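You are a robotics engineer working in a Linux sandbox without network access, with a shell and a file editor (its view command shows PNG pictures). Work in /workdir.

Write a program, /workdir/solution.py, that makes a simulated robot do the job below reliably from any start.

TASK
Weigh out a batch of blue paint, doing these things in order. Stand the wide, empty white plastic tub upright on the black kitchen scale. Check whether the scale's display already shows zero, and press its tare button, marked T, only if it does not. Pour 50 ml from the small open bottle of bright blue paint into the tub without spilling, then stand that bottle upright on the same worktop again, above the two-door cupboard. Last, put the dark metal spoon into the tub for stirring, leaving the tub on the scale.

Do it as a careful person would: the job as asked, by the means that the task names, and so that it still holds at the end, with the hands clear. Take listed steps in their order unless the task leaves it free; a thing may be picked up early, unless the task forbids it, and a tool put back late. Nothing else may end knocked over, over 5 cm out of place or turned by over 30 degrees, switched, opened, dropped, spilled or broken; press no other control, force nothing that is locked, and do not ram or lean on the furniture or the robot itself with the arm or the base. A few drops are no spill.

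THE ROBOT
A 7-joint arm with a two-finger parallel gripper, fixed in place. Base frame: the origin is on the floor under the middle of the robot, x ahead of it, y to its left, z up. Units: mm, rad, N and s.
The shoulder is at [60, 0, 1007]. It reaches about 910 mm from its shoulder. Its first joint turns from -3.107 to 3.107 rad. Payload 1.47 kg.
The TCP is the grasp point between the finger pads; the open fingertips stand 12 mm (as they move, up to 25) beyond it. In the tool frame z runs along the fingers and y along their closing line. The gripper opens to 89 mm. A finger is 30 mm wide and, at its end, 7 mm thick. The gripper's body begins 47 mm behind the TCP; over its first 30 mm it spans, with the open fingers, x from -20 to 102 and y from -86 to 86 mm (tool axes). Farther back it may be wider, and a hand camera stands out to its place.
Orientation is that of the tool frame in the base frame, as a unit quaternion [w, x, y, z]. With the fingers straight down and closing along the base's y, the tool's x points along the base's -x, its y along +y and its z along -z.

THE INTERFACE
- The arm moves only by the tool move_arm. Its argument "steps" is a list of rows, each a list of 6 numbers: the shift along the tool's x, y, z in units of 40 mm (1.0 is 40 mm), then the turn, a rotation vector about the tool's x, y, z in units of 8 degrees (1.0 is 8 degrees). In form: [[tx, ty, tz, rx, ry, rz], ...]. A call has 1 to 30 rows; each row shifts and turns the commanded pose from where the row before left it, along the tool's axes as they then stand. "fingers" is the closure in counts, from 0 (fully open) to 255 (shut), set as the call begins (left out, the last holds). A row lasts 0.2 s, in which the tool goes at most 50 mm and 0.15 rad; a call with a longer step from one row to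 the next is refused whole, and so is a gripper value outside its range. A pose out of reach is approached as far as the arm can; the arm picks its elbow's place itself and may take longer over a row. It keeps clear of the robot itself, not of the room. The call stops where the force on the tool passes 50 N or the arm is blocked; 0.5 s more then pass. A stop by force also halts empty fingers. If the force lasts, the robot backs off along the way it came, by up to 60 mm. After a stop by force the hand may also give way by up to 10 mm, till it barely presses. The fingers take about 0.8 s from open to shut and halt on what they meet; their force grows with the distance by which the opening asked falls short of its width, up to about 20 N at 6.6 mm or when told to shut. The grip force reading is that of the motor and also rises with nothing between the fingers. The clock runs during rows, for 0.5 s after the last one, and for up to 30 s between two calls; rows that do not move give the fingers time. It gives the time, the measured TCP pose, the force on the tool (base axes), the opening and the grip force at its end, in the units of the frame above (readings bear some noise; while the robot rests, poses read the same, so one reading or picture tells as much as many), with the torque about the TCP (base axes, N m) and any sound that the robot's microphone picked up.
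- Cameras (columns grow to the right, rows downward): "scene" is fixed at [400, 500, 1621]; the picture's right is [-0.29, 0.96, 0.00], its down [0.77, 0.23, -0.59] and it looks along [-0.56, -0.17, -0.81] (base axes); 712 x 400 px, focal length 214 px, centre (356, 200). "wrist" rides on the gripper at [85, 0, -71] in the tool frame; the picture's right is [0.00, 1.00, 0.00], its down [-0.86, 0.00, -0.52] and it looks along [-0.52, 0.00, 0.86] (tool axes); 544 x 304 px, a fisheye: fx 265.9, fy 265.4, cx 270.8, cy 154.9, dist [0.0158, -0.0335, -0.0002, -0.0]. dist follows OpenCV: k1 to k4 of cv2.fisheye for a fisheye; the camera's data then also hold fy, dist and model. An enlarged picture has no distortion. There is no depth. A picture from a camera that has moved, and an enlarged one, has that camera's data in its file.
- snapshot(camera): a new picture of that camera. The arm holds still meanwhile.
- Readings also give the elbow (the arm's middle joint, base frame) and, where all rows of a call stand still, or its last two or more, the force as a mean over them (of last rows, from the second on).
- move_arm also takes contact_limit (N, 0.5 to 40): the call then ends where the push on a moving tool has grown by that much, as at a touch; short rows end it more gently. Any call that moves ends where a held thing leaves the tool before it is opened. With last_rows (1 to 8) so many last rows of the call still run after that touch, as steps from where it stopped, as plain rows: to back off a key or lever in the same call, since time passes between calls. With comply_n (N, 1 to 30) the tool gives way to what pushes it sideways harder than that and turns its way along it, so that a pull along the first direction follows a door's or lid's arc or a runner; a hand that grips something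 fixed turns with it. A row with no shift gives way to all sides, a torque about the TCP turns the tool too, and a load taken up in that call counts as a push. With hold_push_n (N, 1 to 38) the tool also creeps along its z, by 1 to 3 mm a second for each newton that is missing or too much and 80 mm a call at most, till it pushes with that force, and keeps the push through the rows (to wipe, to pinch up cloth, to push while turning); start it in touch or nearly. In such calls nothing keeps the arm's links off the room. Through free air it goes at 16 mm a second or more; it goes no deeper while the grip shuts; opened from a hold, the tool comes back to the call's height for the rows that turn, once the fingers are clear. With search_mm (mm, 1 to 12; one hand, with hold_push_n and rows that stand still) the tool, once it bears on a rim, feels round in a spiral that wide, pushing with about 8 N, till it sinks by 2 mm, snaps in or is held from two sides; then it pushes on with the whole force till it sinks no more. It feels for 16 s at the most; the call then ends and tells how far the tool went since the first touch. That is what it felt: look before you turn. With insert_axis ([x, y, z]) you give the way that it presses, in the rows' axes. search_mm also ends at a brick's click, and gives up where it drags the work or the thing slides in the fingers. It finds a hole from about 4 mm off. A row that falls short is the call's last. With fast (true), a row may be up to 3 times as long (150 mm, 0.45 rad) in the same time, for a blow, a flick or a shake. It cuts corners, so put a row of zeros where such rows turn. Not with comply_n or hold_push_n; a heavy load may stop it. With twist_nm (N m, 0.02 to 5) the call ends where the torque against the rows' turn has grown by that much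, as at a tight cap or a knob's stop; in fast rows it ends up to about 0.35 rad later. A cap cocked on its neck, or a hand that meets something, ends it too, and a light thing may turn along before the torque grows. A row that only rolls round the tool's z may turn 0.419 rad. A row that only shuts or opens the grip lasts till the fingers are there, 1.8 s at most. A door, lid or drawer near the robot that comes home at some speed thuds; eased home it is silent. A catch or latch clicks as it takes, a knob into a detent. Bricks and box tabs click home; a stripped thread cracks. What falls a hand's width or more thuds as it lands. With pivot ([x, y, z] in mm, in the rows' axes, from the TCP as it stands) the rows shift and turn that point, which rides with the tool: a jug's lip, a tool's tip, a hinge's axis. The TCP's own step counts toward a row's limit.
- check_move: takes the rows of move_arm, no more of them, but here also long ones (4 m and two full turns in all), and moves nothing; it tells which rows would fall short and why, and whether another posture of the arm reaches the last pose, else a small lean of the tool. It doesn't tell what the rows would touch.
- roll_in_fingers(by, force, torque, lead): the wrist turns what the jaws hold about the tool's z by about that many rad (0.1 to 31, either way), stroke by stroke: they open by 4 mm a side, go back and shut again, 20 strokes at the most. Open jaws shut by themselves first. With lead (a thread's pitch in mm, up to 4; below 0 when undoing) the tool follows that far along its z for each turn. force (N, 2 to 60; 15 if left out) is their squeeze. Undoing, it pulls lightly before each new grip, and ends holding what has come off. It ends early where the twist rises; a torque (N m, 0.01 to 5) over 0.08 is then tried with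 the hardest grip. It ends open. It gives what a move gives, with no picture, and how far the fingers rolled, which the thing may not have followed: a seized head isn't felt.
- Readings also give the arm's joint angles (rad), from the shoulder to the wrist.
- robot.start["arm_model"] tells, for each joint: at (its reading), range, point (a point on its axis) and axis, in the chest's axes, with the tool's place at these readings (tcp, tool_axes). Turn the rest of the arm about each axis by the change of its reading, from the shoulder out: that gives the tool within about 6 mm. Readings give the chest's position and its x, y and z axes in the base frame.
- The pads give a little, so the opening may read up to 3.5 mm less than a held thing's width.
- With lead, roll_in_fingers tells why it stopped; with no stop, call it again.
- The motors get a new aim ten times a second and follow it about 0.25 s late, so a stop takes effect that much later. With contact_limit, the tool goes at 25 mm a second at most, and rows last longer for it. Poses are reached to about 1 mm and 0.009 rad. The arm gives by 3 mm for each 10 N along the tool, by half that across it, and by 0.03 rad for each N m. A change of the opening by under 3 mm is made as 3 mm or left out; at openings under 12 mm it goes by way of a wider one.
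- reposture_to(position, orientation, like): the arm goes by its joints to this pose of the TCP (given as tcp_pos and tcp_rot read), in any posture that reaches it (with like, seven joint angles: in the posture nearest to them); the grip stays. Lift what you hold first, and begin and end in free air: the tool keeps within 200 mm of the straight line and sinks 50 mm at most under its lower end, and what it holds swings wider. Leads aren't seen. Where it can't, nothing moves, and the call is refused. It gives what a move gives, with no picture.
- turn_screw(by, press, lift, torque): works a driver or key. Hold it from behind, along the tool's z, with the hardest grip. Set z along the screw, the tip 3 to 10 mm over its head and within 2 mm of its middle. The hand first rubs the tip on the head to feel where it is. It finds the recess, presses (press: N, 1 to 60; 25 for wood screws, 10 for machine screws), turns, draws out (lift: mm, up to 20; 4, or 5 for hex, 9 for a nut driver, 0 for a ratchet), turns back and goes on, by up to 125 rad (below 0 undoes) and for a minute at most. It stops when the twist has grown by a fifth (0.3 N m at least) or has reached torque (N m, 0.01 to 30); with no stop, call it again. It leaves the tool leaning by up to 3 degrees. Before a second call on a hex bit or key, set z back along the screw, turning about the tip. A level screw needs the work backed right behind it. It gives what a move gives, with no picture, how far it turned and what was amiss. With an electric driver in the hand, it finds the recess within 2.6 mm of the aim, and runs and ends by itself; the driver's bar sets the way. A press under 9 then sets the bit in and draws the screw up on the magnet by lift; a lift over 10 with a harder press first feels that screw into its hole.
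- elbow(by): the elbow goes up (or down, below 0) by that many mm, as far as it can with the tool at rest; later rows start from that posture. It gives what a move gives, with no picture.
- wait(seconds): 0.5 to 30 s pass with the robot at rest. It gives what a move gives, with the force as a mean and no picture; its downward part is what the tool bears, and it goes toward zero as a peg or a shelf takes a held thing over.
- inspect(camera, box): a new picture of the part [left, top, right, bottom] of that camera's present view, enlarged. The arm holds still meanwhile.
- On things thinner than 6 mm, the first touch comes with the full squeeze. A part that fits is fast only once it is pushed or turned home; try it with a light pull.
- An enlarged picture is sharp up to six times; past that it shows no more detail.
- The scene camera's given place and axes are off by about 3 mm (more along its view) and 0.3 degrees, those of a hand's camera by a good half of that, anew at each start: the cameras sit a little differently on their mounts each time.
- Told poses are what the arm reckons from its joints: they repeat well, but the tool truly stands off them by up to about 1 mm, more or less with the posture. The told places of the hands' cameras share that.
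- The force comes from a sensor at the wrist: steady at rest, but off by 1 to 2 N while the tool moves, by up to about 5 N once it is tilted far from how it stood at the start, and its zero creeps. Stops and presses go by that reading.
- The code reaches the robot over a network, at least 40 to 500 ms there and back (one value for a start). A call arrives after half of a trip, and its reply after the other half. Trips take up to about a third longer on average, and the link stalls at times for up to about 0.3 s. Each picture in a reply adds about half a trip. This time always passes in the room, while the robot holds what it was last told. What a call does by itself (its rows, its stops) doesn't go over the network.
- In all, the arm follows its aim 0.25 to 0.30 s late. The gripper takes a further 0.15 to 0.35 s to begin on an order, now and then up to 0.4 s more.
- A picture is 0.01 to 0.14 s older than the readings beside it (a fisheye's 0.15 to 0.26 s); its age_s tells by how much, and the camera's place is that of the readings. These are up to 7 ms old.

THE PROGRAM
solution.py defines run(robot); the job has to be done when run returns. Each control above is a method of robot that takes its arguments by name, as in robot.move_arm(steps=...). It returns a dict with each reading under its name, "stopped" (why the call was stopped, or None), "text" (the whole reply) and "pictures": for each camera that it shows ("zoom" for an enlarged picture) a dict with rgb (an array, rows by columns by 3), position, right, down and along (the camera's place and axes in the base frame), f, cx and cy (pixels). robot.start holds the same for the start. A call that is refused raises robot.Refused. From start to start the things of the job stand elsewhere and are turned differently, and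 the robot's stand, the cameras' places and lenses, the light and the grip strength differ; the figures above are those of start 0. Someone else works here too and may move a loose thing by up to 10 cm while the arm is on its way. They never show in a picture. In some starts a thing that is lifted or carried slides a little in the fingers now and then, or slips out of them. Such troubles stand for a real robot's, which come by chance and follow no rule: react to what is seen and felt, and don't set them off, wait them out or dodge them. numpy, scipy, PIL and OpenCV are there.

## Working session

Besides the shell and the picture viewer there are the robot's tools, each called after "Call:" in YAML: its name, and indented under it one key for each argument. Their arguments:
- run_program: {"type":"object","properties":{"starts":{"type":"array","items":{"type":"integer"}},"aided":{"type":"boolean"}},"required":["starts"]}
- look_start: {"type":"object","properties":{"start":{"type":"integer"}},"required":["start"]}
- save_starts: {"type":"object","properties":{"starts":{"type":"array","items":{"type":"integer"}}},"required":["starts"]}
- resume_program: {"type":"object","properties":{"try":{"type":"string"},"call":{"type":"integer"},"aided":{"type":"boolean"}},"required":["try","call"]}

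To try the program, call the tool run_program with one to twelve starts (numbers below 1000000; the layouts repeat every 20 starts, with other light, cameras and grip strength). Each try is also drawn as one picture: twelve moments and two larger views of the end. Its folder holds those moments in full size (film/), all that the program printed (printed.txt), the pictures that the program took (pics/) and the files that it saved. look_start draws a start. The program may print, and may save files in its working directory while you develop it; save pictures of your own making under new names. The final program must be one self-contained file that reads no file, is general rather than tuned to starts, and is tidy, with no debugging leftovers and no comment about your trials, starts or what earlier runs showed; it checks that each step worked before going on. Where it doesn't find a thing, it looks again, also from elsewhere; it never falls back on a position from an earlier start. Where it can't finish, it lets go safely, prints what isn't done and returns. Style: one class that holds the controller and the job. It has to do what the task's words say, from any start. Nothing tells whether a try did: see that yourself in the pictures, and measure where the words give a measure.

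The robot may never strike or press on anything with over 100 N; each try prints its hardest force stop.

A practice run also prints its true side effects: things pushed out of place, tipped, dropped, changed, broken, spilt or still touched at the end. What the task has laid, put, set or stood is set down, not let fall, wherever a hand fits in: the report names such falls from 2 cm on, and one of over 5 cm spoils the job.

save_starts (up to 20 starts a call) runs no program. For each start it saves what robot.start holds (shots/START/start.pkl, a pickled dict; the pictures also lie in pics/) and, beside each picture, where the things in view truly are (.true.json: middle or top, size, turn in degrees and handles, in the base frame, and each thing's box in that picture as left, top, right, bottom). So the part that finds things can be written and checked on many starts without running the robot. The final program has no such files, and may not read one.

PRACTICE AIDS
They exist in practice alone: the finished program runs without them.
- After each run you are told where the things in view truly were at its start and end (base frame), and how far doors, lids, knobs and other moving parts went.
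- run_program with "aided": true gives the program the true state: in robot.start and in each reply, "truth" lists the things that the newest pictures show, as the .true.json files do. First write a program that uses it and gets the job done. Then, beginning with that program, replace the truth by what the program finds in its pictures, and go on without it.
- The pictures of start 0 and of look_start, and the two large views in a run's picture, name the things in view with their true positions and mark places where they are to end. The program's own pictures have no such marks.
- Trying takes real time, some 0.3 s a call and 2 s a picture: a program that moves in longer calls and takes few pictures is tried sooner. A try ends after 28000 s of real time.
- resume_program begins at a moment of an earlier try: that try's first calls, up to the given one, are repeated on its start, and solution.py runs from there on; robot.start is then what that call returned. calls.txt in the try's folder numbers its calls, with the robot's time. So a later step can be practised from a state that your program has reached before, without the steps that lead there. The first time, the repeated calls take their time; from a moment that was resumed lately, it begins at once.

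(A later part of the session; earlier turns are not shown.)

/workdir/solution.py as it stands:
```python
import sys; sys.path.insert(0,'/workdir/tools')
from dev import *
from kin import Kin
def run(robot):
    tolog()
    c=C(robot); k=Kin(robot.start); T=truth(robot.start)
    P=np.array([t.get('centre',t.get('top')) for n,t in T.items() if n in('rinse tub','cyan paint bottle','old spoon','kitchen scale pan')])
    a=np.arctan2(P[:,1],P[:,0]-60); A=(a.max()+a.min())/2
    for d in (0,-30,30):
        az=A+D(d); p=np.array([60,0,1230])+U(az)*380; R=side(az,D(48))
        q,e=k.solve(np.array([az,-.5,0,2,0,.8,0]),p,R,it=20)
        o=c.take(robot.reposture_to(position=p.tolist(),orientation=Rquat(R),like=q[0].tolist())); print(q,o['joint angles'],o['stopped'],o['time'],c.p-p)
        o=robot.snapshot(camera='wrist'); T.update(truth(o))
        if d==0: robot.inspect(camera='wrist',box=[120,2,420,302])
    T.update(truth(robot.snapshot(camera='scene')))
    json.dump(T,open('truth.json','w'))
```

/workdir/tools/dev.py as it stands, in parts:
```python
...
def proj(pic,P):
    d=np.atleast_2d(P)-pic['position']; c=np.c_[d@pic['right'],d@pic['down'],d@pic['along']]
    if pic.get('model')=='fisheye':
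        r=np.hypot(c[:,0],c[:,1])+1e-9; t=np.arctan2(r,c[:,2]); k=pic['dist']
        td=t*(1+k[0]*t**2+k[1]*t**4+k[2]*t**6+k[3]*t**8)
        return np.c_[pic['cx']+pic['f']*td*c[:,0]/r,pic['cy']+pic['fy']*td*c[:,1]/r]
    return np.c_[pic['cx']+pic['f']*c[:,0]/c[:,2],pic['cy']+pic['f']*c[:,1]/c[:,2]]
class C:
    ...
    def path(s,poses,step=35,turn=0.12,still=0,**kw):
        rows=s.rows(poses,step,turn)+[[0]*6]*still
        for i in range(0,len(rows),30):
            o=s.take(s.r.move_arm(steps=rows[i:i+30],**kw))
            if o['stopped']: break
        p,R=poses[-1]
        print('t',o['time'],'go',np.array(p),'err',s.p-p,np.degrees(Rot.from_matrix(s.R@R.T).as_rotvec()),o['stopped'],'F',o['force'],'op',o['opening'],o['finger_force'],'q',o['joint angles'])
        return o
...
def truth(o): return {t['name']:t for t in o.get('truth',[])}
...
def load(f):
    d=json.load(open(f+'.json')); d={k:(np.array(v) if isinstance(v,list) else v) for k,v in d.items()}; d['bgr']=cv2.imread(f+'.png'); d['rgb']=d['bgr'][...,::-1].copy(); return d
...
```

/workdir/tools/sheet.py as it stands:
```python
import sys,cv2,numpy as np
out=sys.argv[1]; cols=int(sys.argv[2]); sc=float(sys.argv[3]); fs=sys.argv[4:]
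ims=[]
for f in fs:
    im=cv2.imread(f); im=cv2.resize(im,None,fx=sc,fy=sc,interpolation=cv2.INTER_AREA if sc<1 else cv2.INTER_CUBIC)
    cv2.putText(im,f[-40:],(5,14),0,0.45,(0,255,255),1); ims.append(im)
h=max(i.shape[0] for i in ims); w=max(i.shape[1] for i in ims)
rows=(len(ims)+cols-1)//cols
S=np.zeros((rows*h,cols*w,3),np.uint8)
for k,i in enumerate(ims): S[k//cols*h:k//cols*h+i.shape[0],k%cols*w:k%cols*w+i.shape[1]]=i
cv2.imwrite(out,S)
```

Call:
run_program:
  starts: [28,31,32,33,34,35,36,37,38,39]
  aided: true

```text
start 28: the simulator could not run this start; take another

start 31: the program ran to its end; ended at 9 s after 8 calls; force stops 0; side effects: none; picture: runs/010_start31/film.png
truly, at the start (base frame, mm): rinse tub middle [337.0, 517.0, 930.0], turned 10.0 degrees; kitchen scale pan top [220.0, 682.0, 888.0], turned -45.0 degrees; kitchen scale tare button middle [185.0, 570.0, 889.0], slid to -0.0 (shut 0.0, open 2.0); cyan paint bottle middle [409.0, 372.0, 930.0], turned 153.0 degrees; paint cupboard worktop top [445.0, 486.0, 870.0], turned -45.0 degrees; old spoon middle [509.0, 263.0, 873.0], turned -87.0 degrees
truly, at the end (base frame, mm): rinse tub middle [337.0, 517.0, 930.0], turned 10.0 degrees; kitchen scale pan top [220.0, 682.0, 888.0], turned -45.0 degrees; kitchen scale tare button middle [185.0, 570.0, 889.0], slid to -0.0 (shut 0.0, open 2.0); cyan paint bottle middle [409.0, 372.0, 930.0], turned 153.0 degrees; paint cupboard worktop top [445.0, 486.0, 870.0], turned -45.0 degrees; old spoon middle [509.0, 263.0, 873.0], turned -87.0 degrees
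truly, parts that move: kitchen scale tare button slides from 0 (shut) to 2 (open) mm: -0 at the start, -0 to -0 on the way, -0 at the end

start 32: the program ran to its end; ended at 8 s after 8 calls; force stops 0; side effects: none; picture: runs/010_start32/film.png
truly, at the start (base frame, mm): rinse tub middle [412.0, -203.0, 930.0], turned -122.0 degrees; kitchen scale pan top [538.0, 17.0, 888.0], turned -90.0 degrees; kitchen scale tare button middle [434.0, -38.0, 889.0], slid to -0.0 (shut 0.0, open 2.0); cyan paint bottle middle [665.0, -178.0, 930.0], turned 17.0 degrees; paint cupboard worktop top [558.0, -21.0, 870.0], turned -90.0 degrees; old spoon middle [397.0, -409.0, 872.0], turned -118.0 degrees
truly, at the end (base frame, mm): rinse tub middle [412.0, -203.0, 930.0], turned -122.0 degrees; kitchen scale pan top [538.0, 17.0, 888.0], turned -90.0 degrees; kitchen scale tare button middle [434.0, -38.0, 889.0], slid to -0.0 (shut 0.0, open 2.0); cyan paint bottle middle [665.0, -178.0, 930.0], turned 17.0 degrees; paint cupboard worktop top [558.0, -21.0, 870.0], turned -90.0 degrees; old spoon middle [397.0, -409.0, 872.0], turned -118.0 degrees; kitchen scale middle [520.0, 17.0, 879.0], turned -90.0 degrees; white nozzle tip middle [670.0, -253.0, 1077.0], turned -90.0 degrees; white nozzle cap middle [670.0, -253.0, 1053.0], turned -90.0 degrees
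truly, parts that move: kitchen scale tare button slides from 0 (shut) to 2 (open) mm: -0 at the start, -0 to -0 on the way, -0 at the end

start 33: the program ran to its end; ended at 8 s after 8 calls; force stops 0; side effects: none; picture: runs/010_start33/film.png
truly, at the start (base frame, mm): rinse tub middle [381.0, 500.0, 930.0], turned -82.0 degrees; kitchen scale pan top [245.0, 658.0, 888.0], turned -45.0 degrees; kitchen scale tare button middle [210.0, 545.0, 889.0], slid to -0.0 (shut 0.0, open 2.0); cyan paint bottle middle [555.0, 419.0, 930.0], turned -60.0 degrees; paint cupboard worktop top [480.0, 450.0, 870.0], turned -45.0 degrees; old spoon middle [350.0, 269.0, 873.0], turned 54.0 degrees; white nozzle tip middle [529.0, 560.0, 1077.0], turned -45.0 degrees; white nozzle cap middle [529.0, 560.0, 1053.0], turned -45.0 degrees
truly, at the end (base frame, mm): rinse tub middle [381.0, 500.0, 930.0], turned -82.0 degrees; kitchen scale pan top [245.0, 658.0, 888.0], turned -45.0 degrees; kitchen scale tare button middle [210.0, 545.0, 889.0], slid to -0.0 (shut 0.0, open 2.0); cyan paint bottle middle [555.0, 419.0, 930.0], turned -60.0 degrees; paint cupboard worktop top [480.0, 450.0, 870.0], turned -45.0 degrees; old spoon middle [350.0, 269.0, 873.0], turned 54.0 degrees
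truly, parts that move: kitchen scale tare button slides from 0 (shut) to 2 (open) mm: -0 at the start, -0 to -0 on the way, -0 at the end

start 34: the program ran to its end; ended at 8 s after 8 calls; force stops 0; side effects: none; picture: runs/010_start34/film.png
truly, at the start (base frame, mm): rinse tub middle [296.0, 351.0, 930.0], turned 44.0 degrees; kitchen scale pan top [276.0, 626.0, 888.0], turned -45.0 degrees; kitchen scale tare button middle [242.0, 513.0, 889.0], slid to -0.0 (shut 0.0, open 2.0); cyan paint bottle middle [433.0, 327.0, 930.0], turned 154.0 degrees; paint cupboard worktop top [480.0, 450.0, 870.0], turned -45.0 degrees; old spoon middle [588.0, 360.0, 873.0], turned 77.0 degrees
truly, at the end (base frame, mm): rinse tub middle [296.0, 351.0, 930.0], turned 44.0 degrees; kitchen scale pan top [276.0, 626.0, 888.0], turned -45.0 degrees; kitchen scale tare button middle [242.0, 513.0, 889.0], slid to -0.0 (shut 0.0, open 2.0); cyan paint bottle middle [433.0, 327.0, 930.0], turned 154.0 degrees; paint cupboard worktop top [480.0, 450.0, 870.0], turned -45.0 degrees; old spoon middle [588.0, 360.0, 873.0], turned 77.0 degrees; kitchen scale middle [264.0, 613.0, 879.0], turned -45.0 degrees
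truly, parts that move: kitchen scale tare button slides from 0 (shut) to 2 (open) mm: -0 at the start, -0 to -0 on the way, -0 at the end

start 35: the program ran to its end; ended at 8 s after 8 calls; force stops 0; side effects: none; picture: runs/010_start35/film.png
truly, at the start (base frame, mm): rinse tub middle [307.0, 393.0, 930.0], turned 124.0 degrees; kitchen scale pan top [194.0, 638.0, 888.0], turned -45.0 degrees; kitchen scale tare button middle [159.0, 525.0, 889.0], slid to -0.0 (shut 0.0, open 2.0); cyan paint bottle middle [364.0, 575.0, 930.0], turned 90.0 degrees; paint cupboard worktop top [445.0, 415.0, 870.0], turned -45.0 degrees; old spoon middle [473.0, 158.0, 873.0], turned -130.0 degrees
truly, at the end (base frame, mm): rinse tub middle [307.0, 393.0, 930.0], turned 124.0 degrees; kitchen scale pan top [194.0, 638.0, 888.0], turned -45.0 degrees; kitchen scale tare button middle [159.0, 525.0, 889.0], slid to -0.0 (shut 0.0, open 2.0); cyan paint bottle middle [364.0, 575.0, 930.0], turned 90.0 degrees; paint cupboard worktop top [445.0, 415.0, 870.0], turned -45.0 degrees; old spoon middle [473.0, 158.0, 873.0], turned -130.0 degrees; white nozzle tip middle [478.0, 540.0, 1077.0], turned -45.0 degrees; white nozzle cap middle [478.0, 540.0, 1053.0], turned -45.0 degrees; kitchen scale middle [181.0, 625.0, 879.0], turned -45.0 degrees
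truly, parts that move: kitchen scale tare button slides from 0 (shut) to 2 (open) mm: -0 at the start, -0 to -0 on the way, -0 at the end

start 36: the program ran to its end; ended at 8 s after 8 calls; force stops 0; side effects: none; picture: runs/010_start36/film.png
truly, at the start (base frame, mm): rinse tub middle [389.0, 178.0, 930.0], turned 28.0 degrees; kitchen scale pan top [309.0, 522.0, 888.0], turned -45.0 degrees; kitchen scale tare button middle [274.0, 410.0, 889.0], slid to -0.0 (shut 0.0, open 2.0); cyan paint bottle middle [642.0, 129.0, 930.0], turned 10.0 degrees; paint cupboard worktop top [445.0, 415.0, 870.0], turned -45.0 degrees; old spoon middle [487.0, 318.0, 873.0], turned 132.0 degrees; white nozzle tip middle [593.0, 425.0, 1077.0], turned -45.0 degrees
truly, at the end (base frame, mm): rinse tub middle [389.0, 178.0, 930.0], turned 28.0 degrees; kitchen scale pan top [309.0, 522.0, 888.0], turned -45.0 degrees; kitchen scale tare button middle [274.0, 410.0, 889.0], slid to -0.0 (shut 0.0, open 2.0); cyan paint bottle middle [642.0, 129.0, 930.0], turned 10.0 degrees; paint cupboard worktop top [445.0, 415.0, 870.0], turned -45.0 degrees; old spoon middle [487.0, 318.0, 873.0], turned 132.0 degrees; kitchen scale middle [296.0, 510.0, 879.0], turned -45.0 degrees; white nozzle tip middle [593.0, 425.0, 1077.0], turned -45.0 degrees; white nozzle cap middle [593.0, 425.0, 1053.0], turned -45.0 degrees
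truly, parts that move: kitchen scale tare button slides from 0 (shut) to 2 (open) mm: -0 at the start, -0 to -0 on the way, -0 at the end

start 37: the program ran to its end; ended at 7 s after 8 calls; force stops 0; side effects: none; picture: runs/010_start37/film.png
truly, at the start (base frame, mm): rinse tub middle [385.0, 399.0, 930.0], turned 9.0 degrees; kitchen scale pan top [270.0, 562.0, 888.0], turned -45.0 degrees; kitchen scale tare button middle [235.0, 450.0, 889.0], slid to -0.0 (shut 0.0, open 2.0); cyan paint bottle middle [465.0, 125.0, 930.0], turned 79.0 degrees; paint cupboard worktop top [480.0, 380.0, 870.0], turned -45.0 degrees; old spoon middle [583.0, 214.0, 873.0], turned 56.0 degrees; white nozzle cap middle [554.0, 464.0, 1053.0], turned -45.0 degrees; kitchen scale middle [257.0, 549.0, 879.0], turned -45.0 degrees; white squeeze bottle middle [554.0, 464.0, 955.0], turned -45.0 degrees
truly, at the end (base frame, mm): rinse tub middle [385.0, 399.0, 930.0], turned 9.0 degrees; kitchen scale pan top [270.0, 562.0, 888.0], turned -45.0 degrees; kitchen scale tare button middle [235.0, 450.0, 889.0], slid to -0.0 (shut 0.0, open 2.0); cyan paint bottle middle [465.0, 125.0, 930.0], turned 79.0 degrees; paint cupboard worktop top [480.0, 380.0, 870.0], turned -45.0 degrees; old spoon middle [583.0, 214.0, 873.0], turned 56.0 degrees; kitchen scale middle [257.0, 549.0, 879.0], turned -45.0 degrees; white nozzle tip middle [554.0, 464.0, 1077.0], turned -45.0 degrees; white nozzle cap middle [554.0, 464.0, 1053.0], turned -45.0 degrees
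truly, parts that move: kitchen scale tare button slides from 0 (shut) to 2 (open) mm: -0 at the start, -0 to -0 on the way, -0 at the end

start 38: the program ran to its end; ended at 8 s after 8 calls; force stops 0; side effects: none; picture: runs/010_start38/film.png
truly, at the start (base frame, mm): rinse tub middle [443.0, 267.0, 930.0], turned 53.0 degrees; kitchen scale pan top [363.0, 469.0, 888.0], turned -45.0 degrees; kitchen scale tare button middle [328.0, 356.0, 889.0], slid to -0.0 (shut 0.0, open 2.0); cyan paint bottle middle [523.0, 417.0, 930.0], turned -103.0 degrees; paint cupboard worktop top [410.0, 450.0, 870.0], turned -45.0 degrees; old spoon middle [526.0, 47.0, 873.0], turned -175.0 degrees
truly, at the end (base frame, mm): rinse tub middle [443.0, 267.0, 930.0], turned 53.0 degrees; kitchen scale pan top [363.0, 469.0, 888.0], turned -45.0 degrees; kitchen scale tare button middle [328.0, 356.0, 889.0], slid to -0.0 (shut 0.0, open 2.0); cyan paint bottle middle [523.0, 417.0, 930.0], turned -103.0 degrees; paint cupboard worktop top [410.0, 450.0, 870.0], turned -45.0 degrees; old spoon middle [526.0, 47.0, 873.0], turned -175.0 degrees; kitchen scale middle [350.0, 456.0, 879.0], turned -45.0 degrees; white nozzle tip middle [647.0, 371.0, 1077.0], turned -45.0 degrees; white nozzle cap middle [647.0, 371.0, 1053.0], turned -45.0 degrees
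truly, parts that move: kitchen scale tare button slides from 0 (shut) to 2 (open) mm: -0 at the start, -0 to -0 on the way, -0 at the end

start 39: the program ran to its end; ended at 10 s after 8 calls; force stops 0; side effects: none; picture: runs/010_start39/film.png
truly, at the start (base frame, mm): rinse tub middle [387.0, 395.0, 930.0], turned -54.0 degrees; kitchen scale pan top [243.0, 518.0, 888.0], turned -45.0 degrees; kitchen scale tare button middle [208.0, 406.0, 889.0], slid to -0.0 (shut 0.0, open 2.0); cyan paint bottle middle [447.0, 276.0, 930.0], turned 27.0 degrees; paint cupboard worktop top [445.0, 344.0, 870.0], turned -45.0 degrees; old spoon middle [571.0, 173.0, 873.0], turned 46.0 degrees; white nozzle tip middle [527.0, 421.0, 1077.0], turned -45.0 degrees; white nozzle cap middle [527.0, 421.0, 1053.0], turned -45.0 degrees
truly, at the end (base frame, mm): rinse tub middle [387.0, 395.0, 930.0], turned -54.0 degrees; kitchen scale pan top [243.0, 518.0, 888.0], turned -45.0 degrees; kitchen scale tare button middle [208.0, 406.0, 889.0], slid to -0.0 (shut 0.0, open 2.0); cyan paint bottle middle [447.0, 276.0, 930.0], turned 27.0 degrees; paint cupboard worktop top [445.0, 344.0, 870.0], turned -45.0 degrees; old spoon middle [571.0, 173.0, 873.0], turned 46.0 degrees; kitchen scale middle [230.0, 506.0, 879.0], turned -45.0 degrees; white nozzle tip middle [527.0, 421.0, 1077.0], turned -45.0 degrees; white nozzle cap middle [527.0, 421.0, 1053.0], turned -45.0 degrees
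truly, parts that move: kitchen scale tare button slides from 0 (shut) to 2 (open) mm: -0 at the start, -0 to -0 on the way, -0 at the end
```

```bash
cd /workdir; cat runs/009_start20/log.txt; ls runs/009_start20/pics | grep png; python3 tools/sheet.py view/a.png 4 0.9 $(for s in 20 22 24 29; do ls runs/009_start$s/pics/*_wrist.png | tail -3;  ls runs/009_start$s/pics/*_zoom.png; done) ; python3 - <<'E'
import cv2,numpy as np
im=cv2.imread('/workdir/view/a.png'); h=im.shape[0]//4
cv2.imwrite('/workdir/view/a.png',np.vstack([im[i*h:i*h+275] for i in range(4)]))
E
```

```text
[[ 0.75 -0.8  -0.    2.26  0.    0.95 -0.  ]] [0.761, -0.801, -0.005, 2.264, -0.009, 0.946, 0.01] None 3.5 [-0.12 -0.05  0.7 ]
[[ 0.23 -0.8  -0.    2.26  0.    0.95 -0.  ]] [0.229, -0.803, -0.003, 2.267, 0.002, 0.942, -0.009] None 5.4 [ 0.34 -0.97 -0.1 ]
[[ 1.27 -0.8  -0.    2.26  0.    0.95 -0.  ]] [1.264, -0.803, 0.007, 2.267, 0.01, 0.941, -0.009] None 7.8 [-0.41  0.31  0.  ]
000_scene.png
000_wrist.png
002_wrist.png
003_zoom.png
006_wrist.png
008_wrist.png
009_scene.png
```

View /workdir/view/a.png

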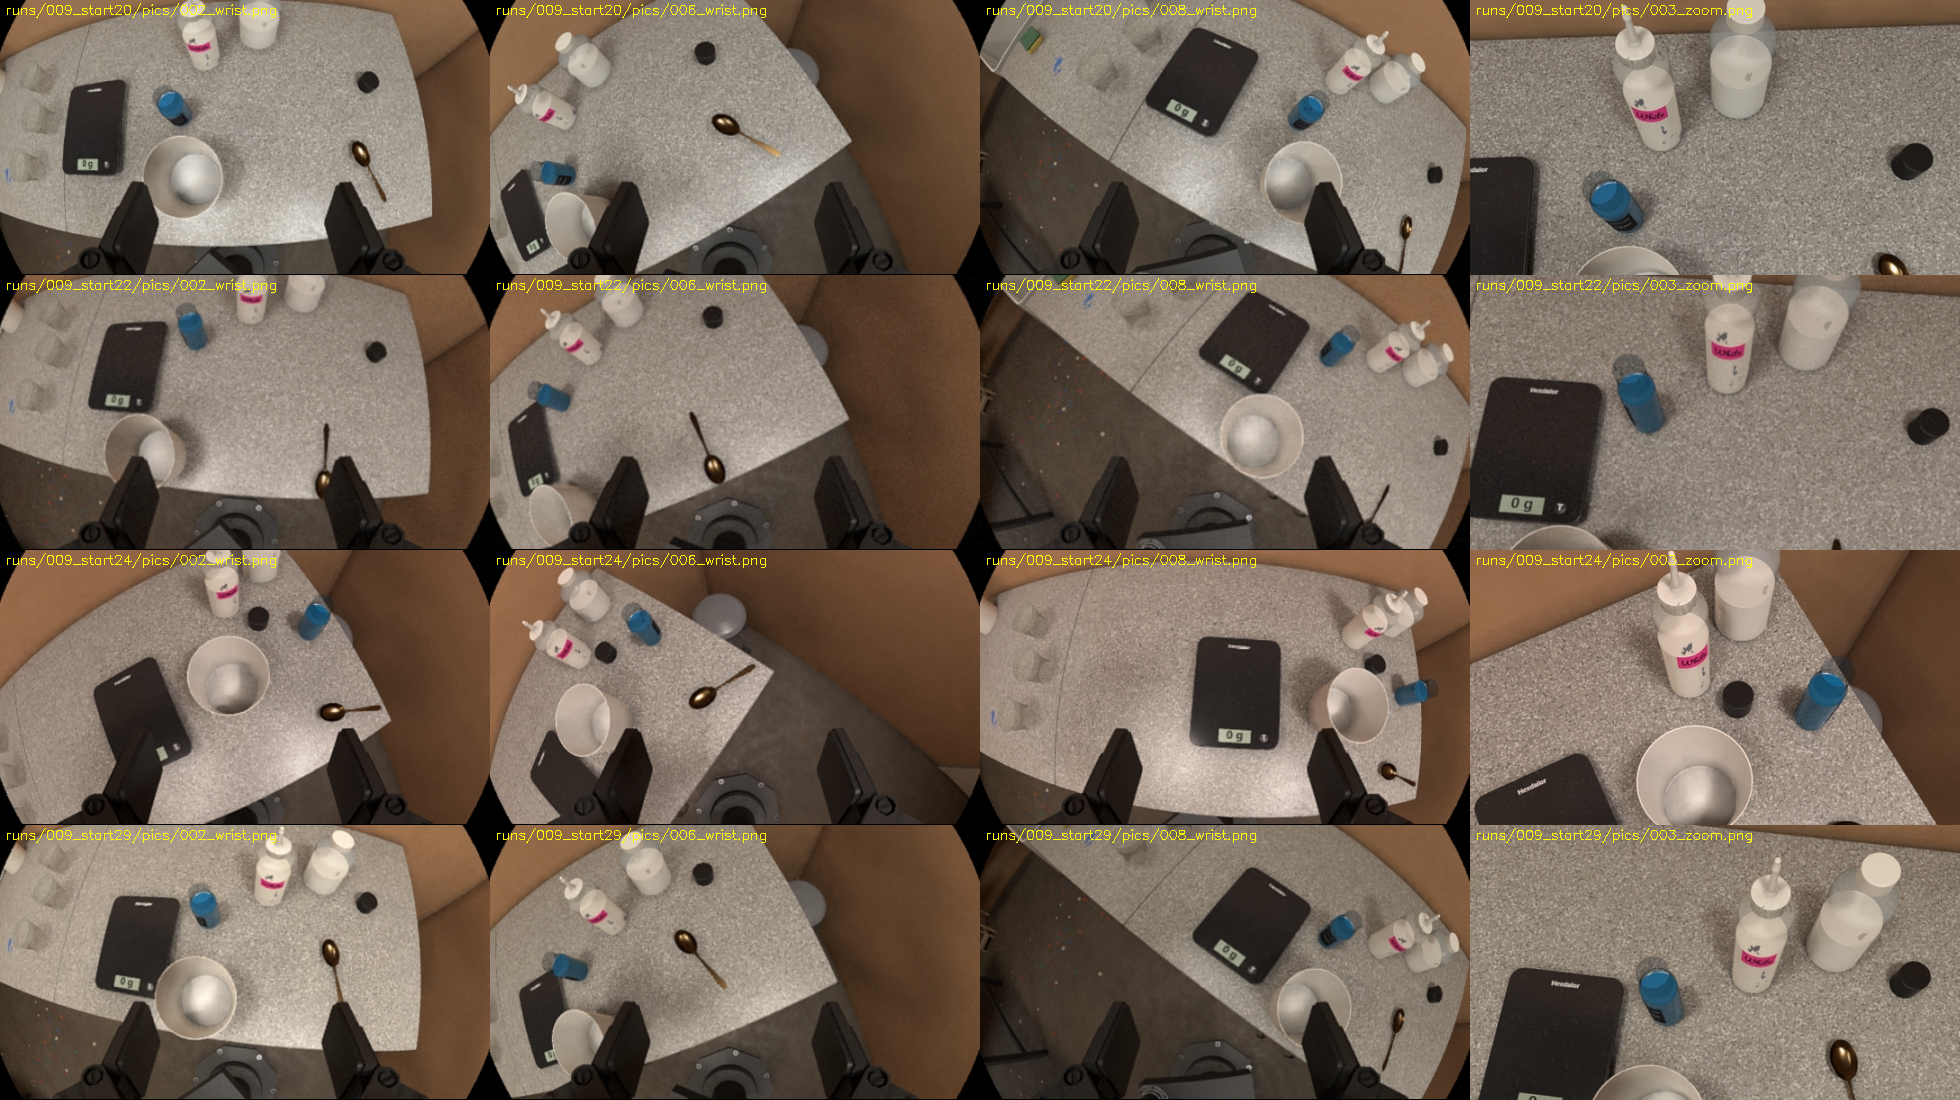

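```bash
mkdir -p /workdir/src; cd /workdir
cat > tools/t4.py <<'E'
import sys,glob; sys.path.insert(0,'tools')
from dev import *
def views(run): return [load(f[:-4]) for f in sorted(glob.glob(run+'/pics/*_wrist.png'))[1:]]
def warp(pic,img,P):
    uv=proj(pic,P.reshape(-1,3)).astype(np.float32).reshape(*P.shape[:2],2)-.5
    return cv2.remap(img,uv[...,0],uv[...,1],cv2.INTER_LINEAR)
G=lambda a,s:cv2.GaussianBlur(a,(0,0),s)
out=[]
for run in ['runs/009_start20','runs/009_start22','runs/009_start24','runs/010_start35']:
    V=views(run); c=V[0]['position'].copy(); 
    X,Y=np.meshgrid(np.arange(-250,250)*2.+c[0]+80,np.arange(-250,250)*2.+c[1]+80)
    res=[]
    for z in (866,868,870,872,874):
        P=np.dstack([X,Y,X*0+z]); F=[]
        for v in V:
            g=warp(v,np.log(v['rgb'].astype(np.float32).mean(2)+10),P)
            b=G(g,.8)-G(g,2.5); F.append(b/np.sqrt(G(b*b,2)+1e-5))
        N=[G(F[i]*F[j],4)/np.sqrt(G(F[i]**2,4)*G(F[j]**2,4)+1e-3) for i,j in((0,1),(0,2),(1,2))]
        res.append(np.mean([np.percentile(n,85) for n in N]))
        if z==870: M=np.max(N,0); im=warp(V[0],V[0]['bgr'],P)
    print(run,np.array(res))
    out.append(np.vstack([im,cv2.applyColorMap((np.clip(M,0,1)*255).astype(np.uint8),cv2.COLORMAP_JET)]))
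cv2.imwrite('view/a.png',cv2.resize(np.hstack(out),None,fx=.8,fy=.8,interpolation=cv2.INTER_AREA))
E
python3 tools/t4.py
```

```text
runs/009_start20 [0.26 0.32 0.41 0.49 0.56]
runs/009_start22 [0.38 0.45 0.51 0.55 0.55]
runs/009_start24 [0.4  0.39 0.36 0.32 0.27]
runs/010_start35 [0.66 0.74 0.76 0.72 0.64]
```

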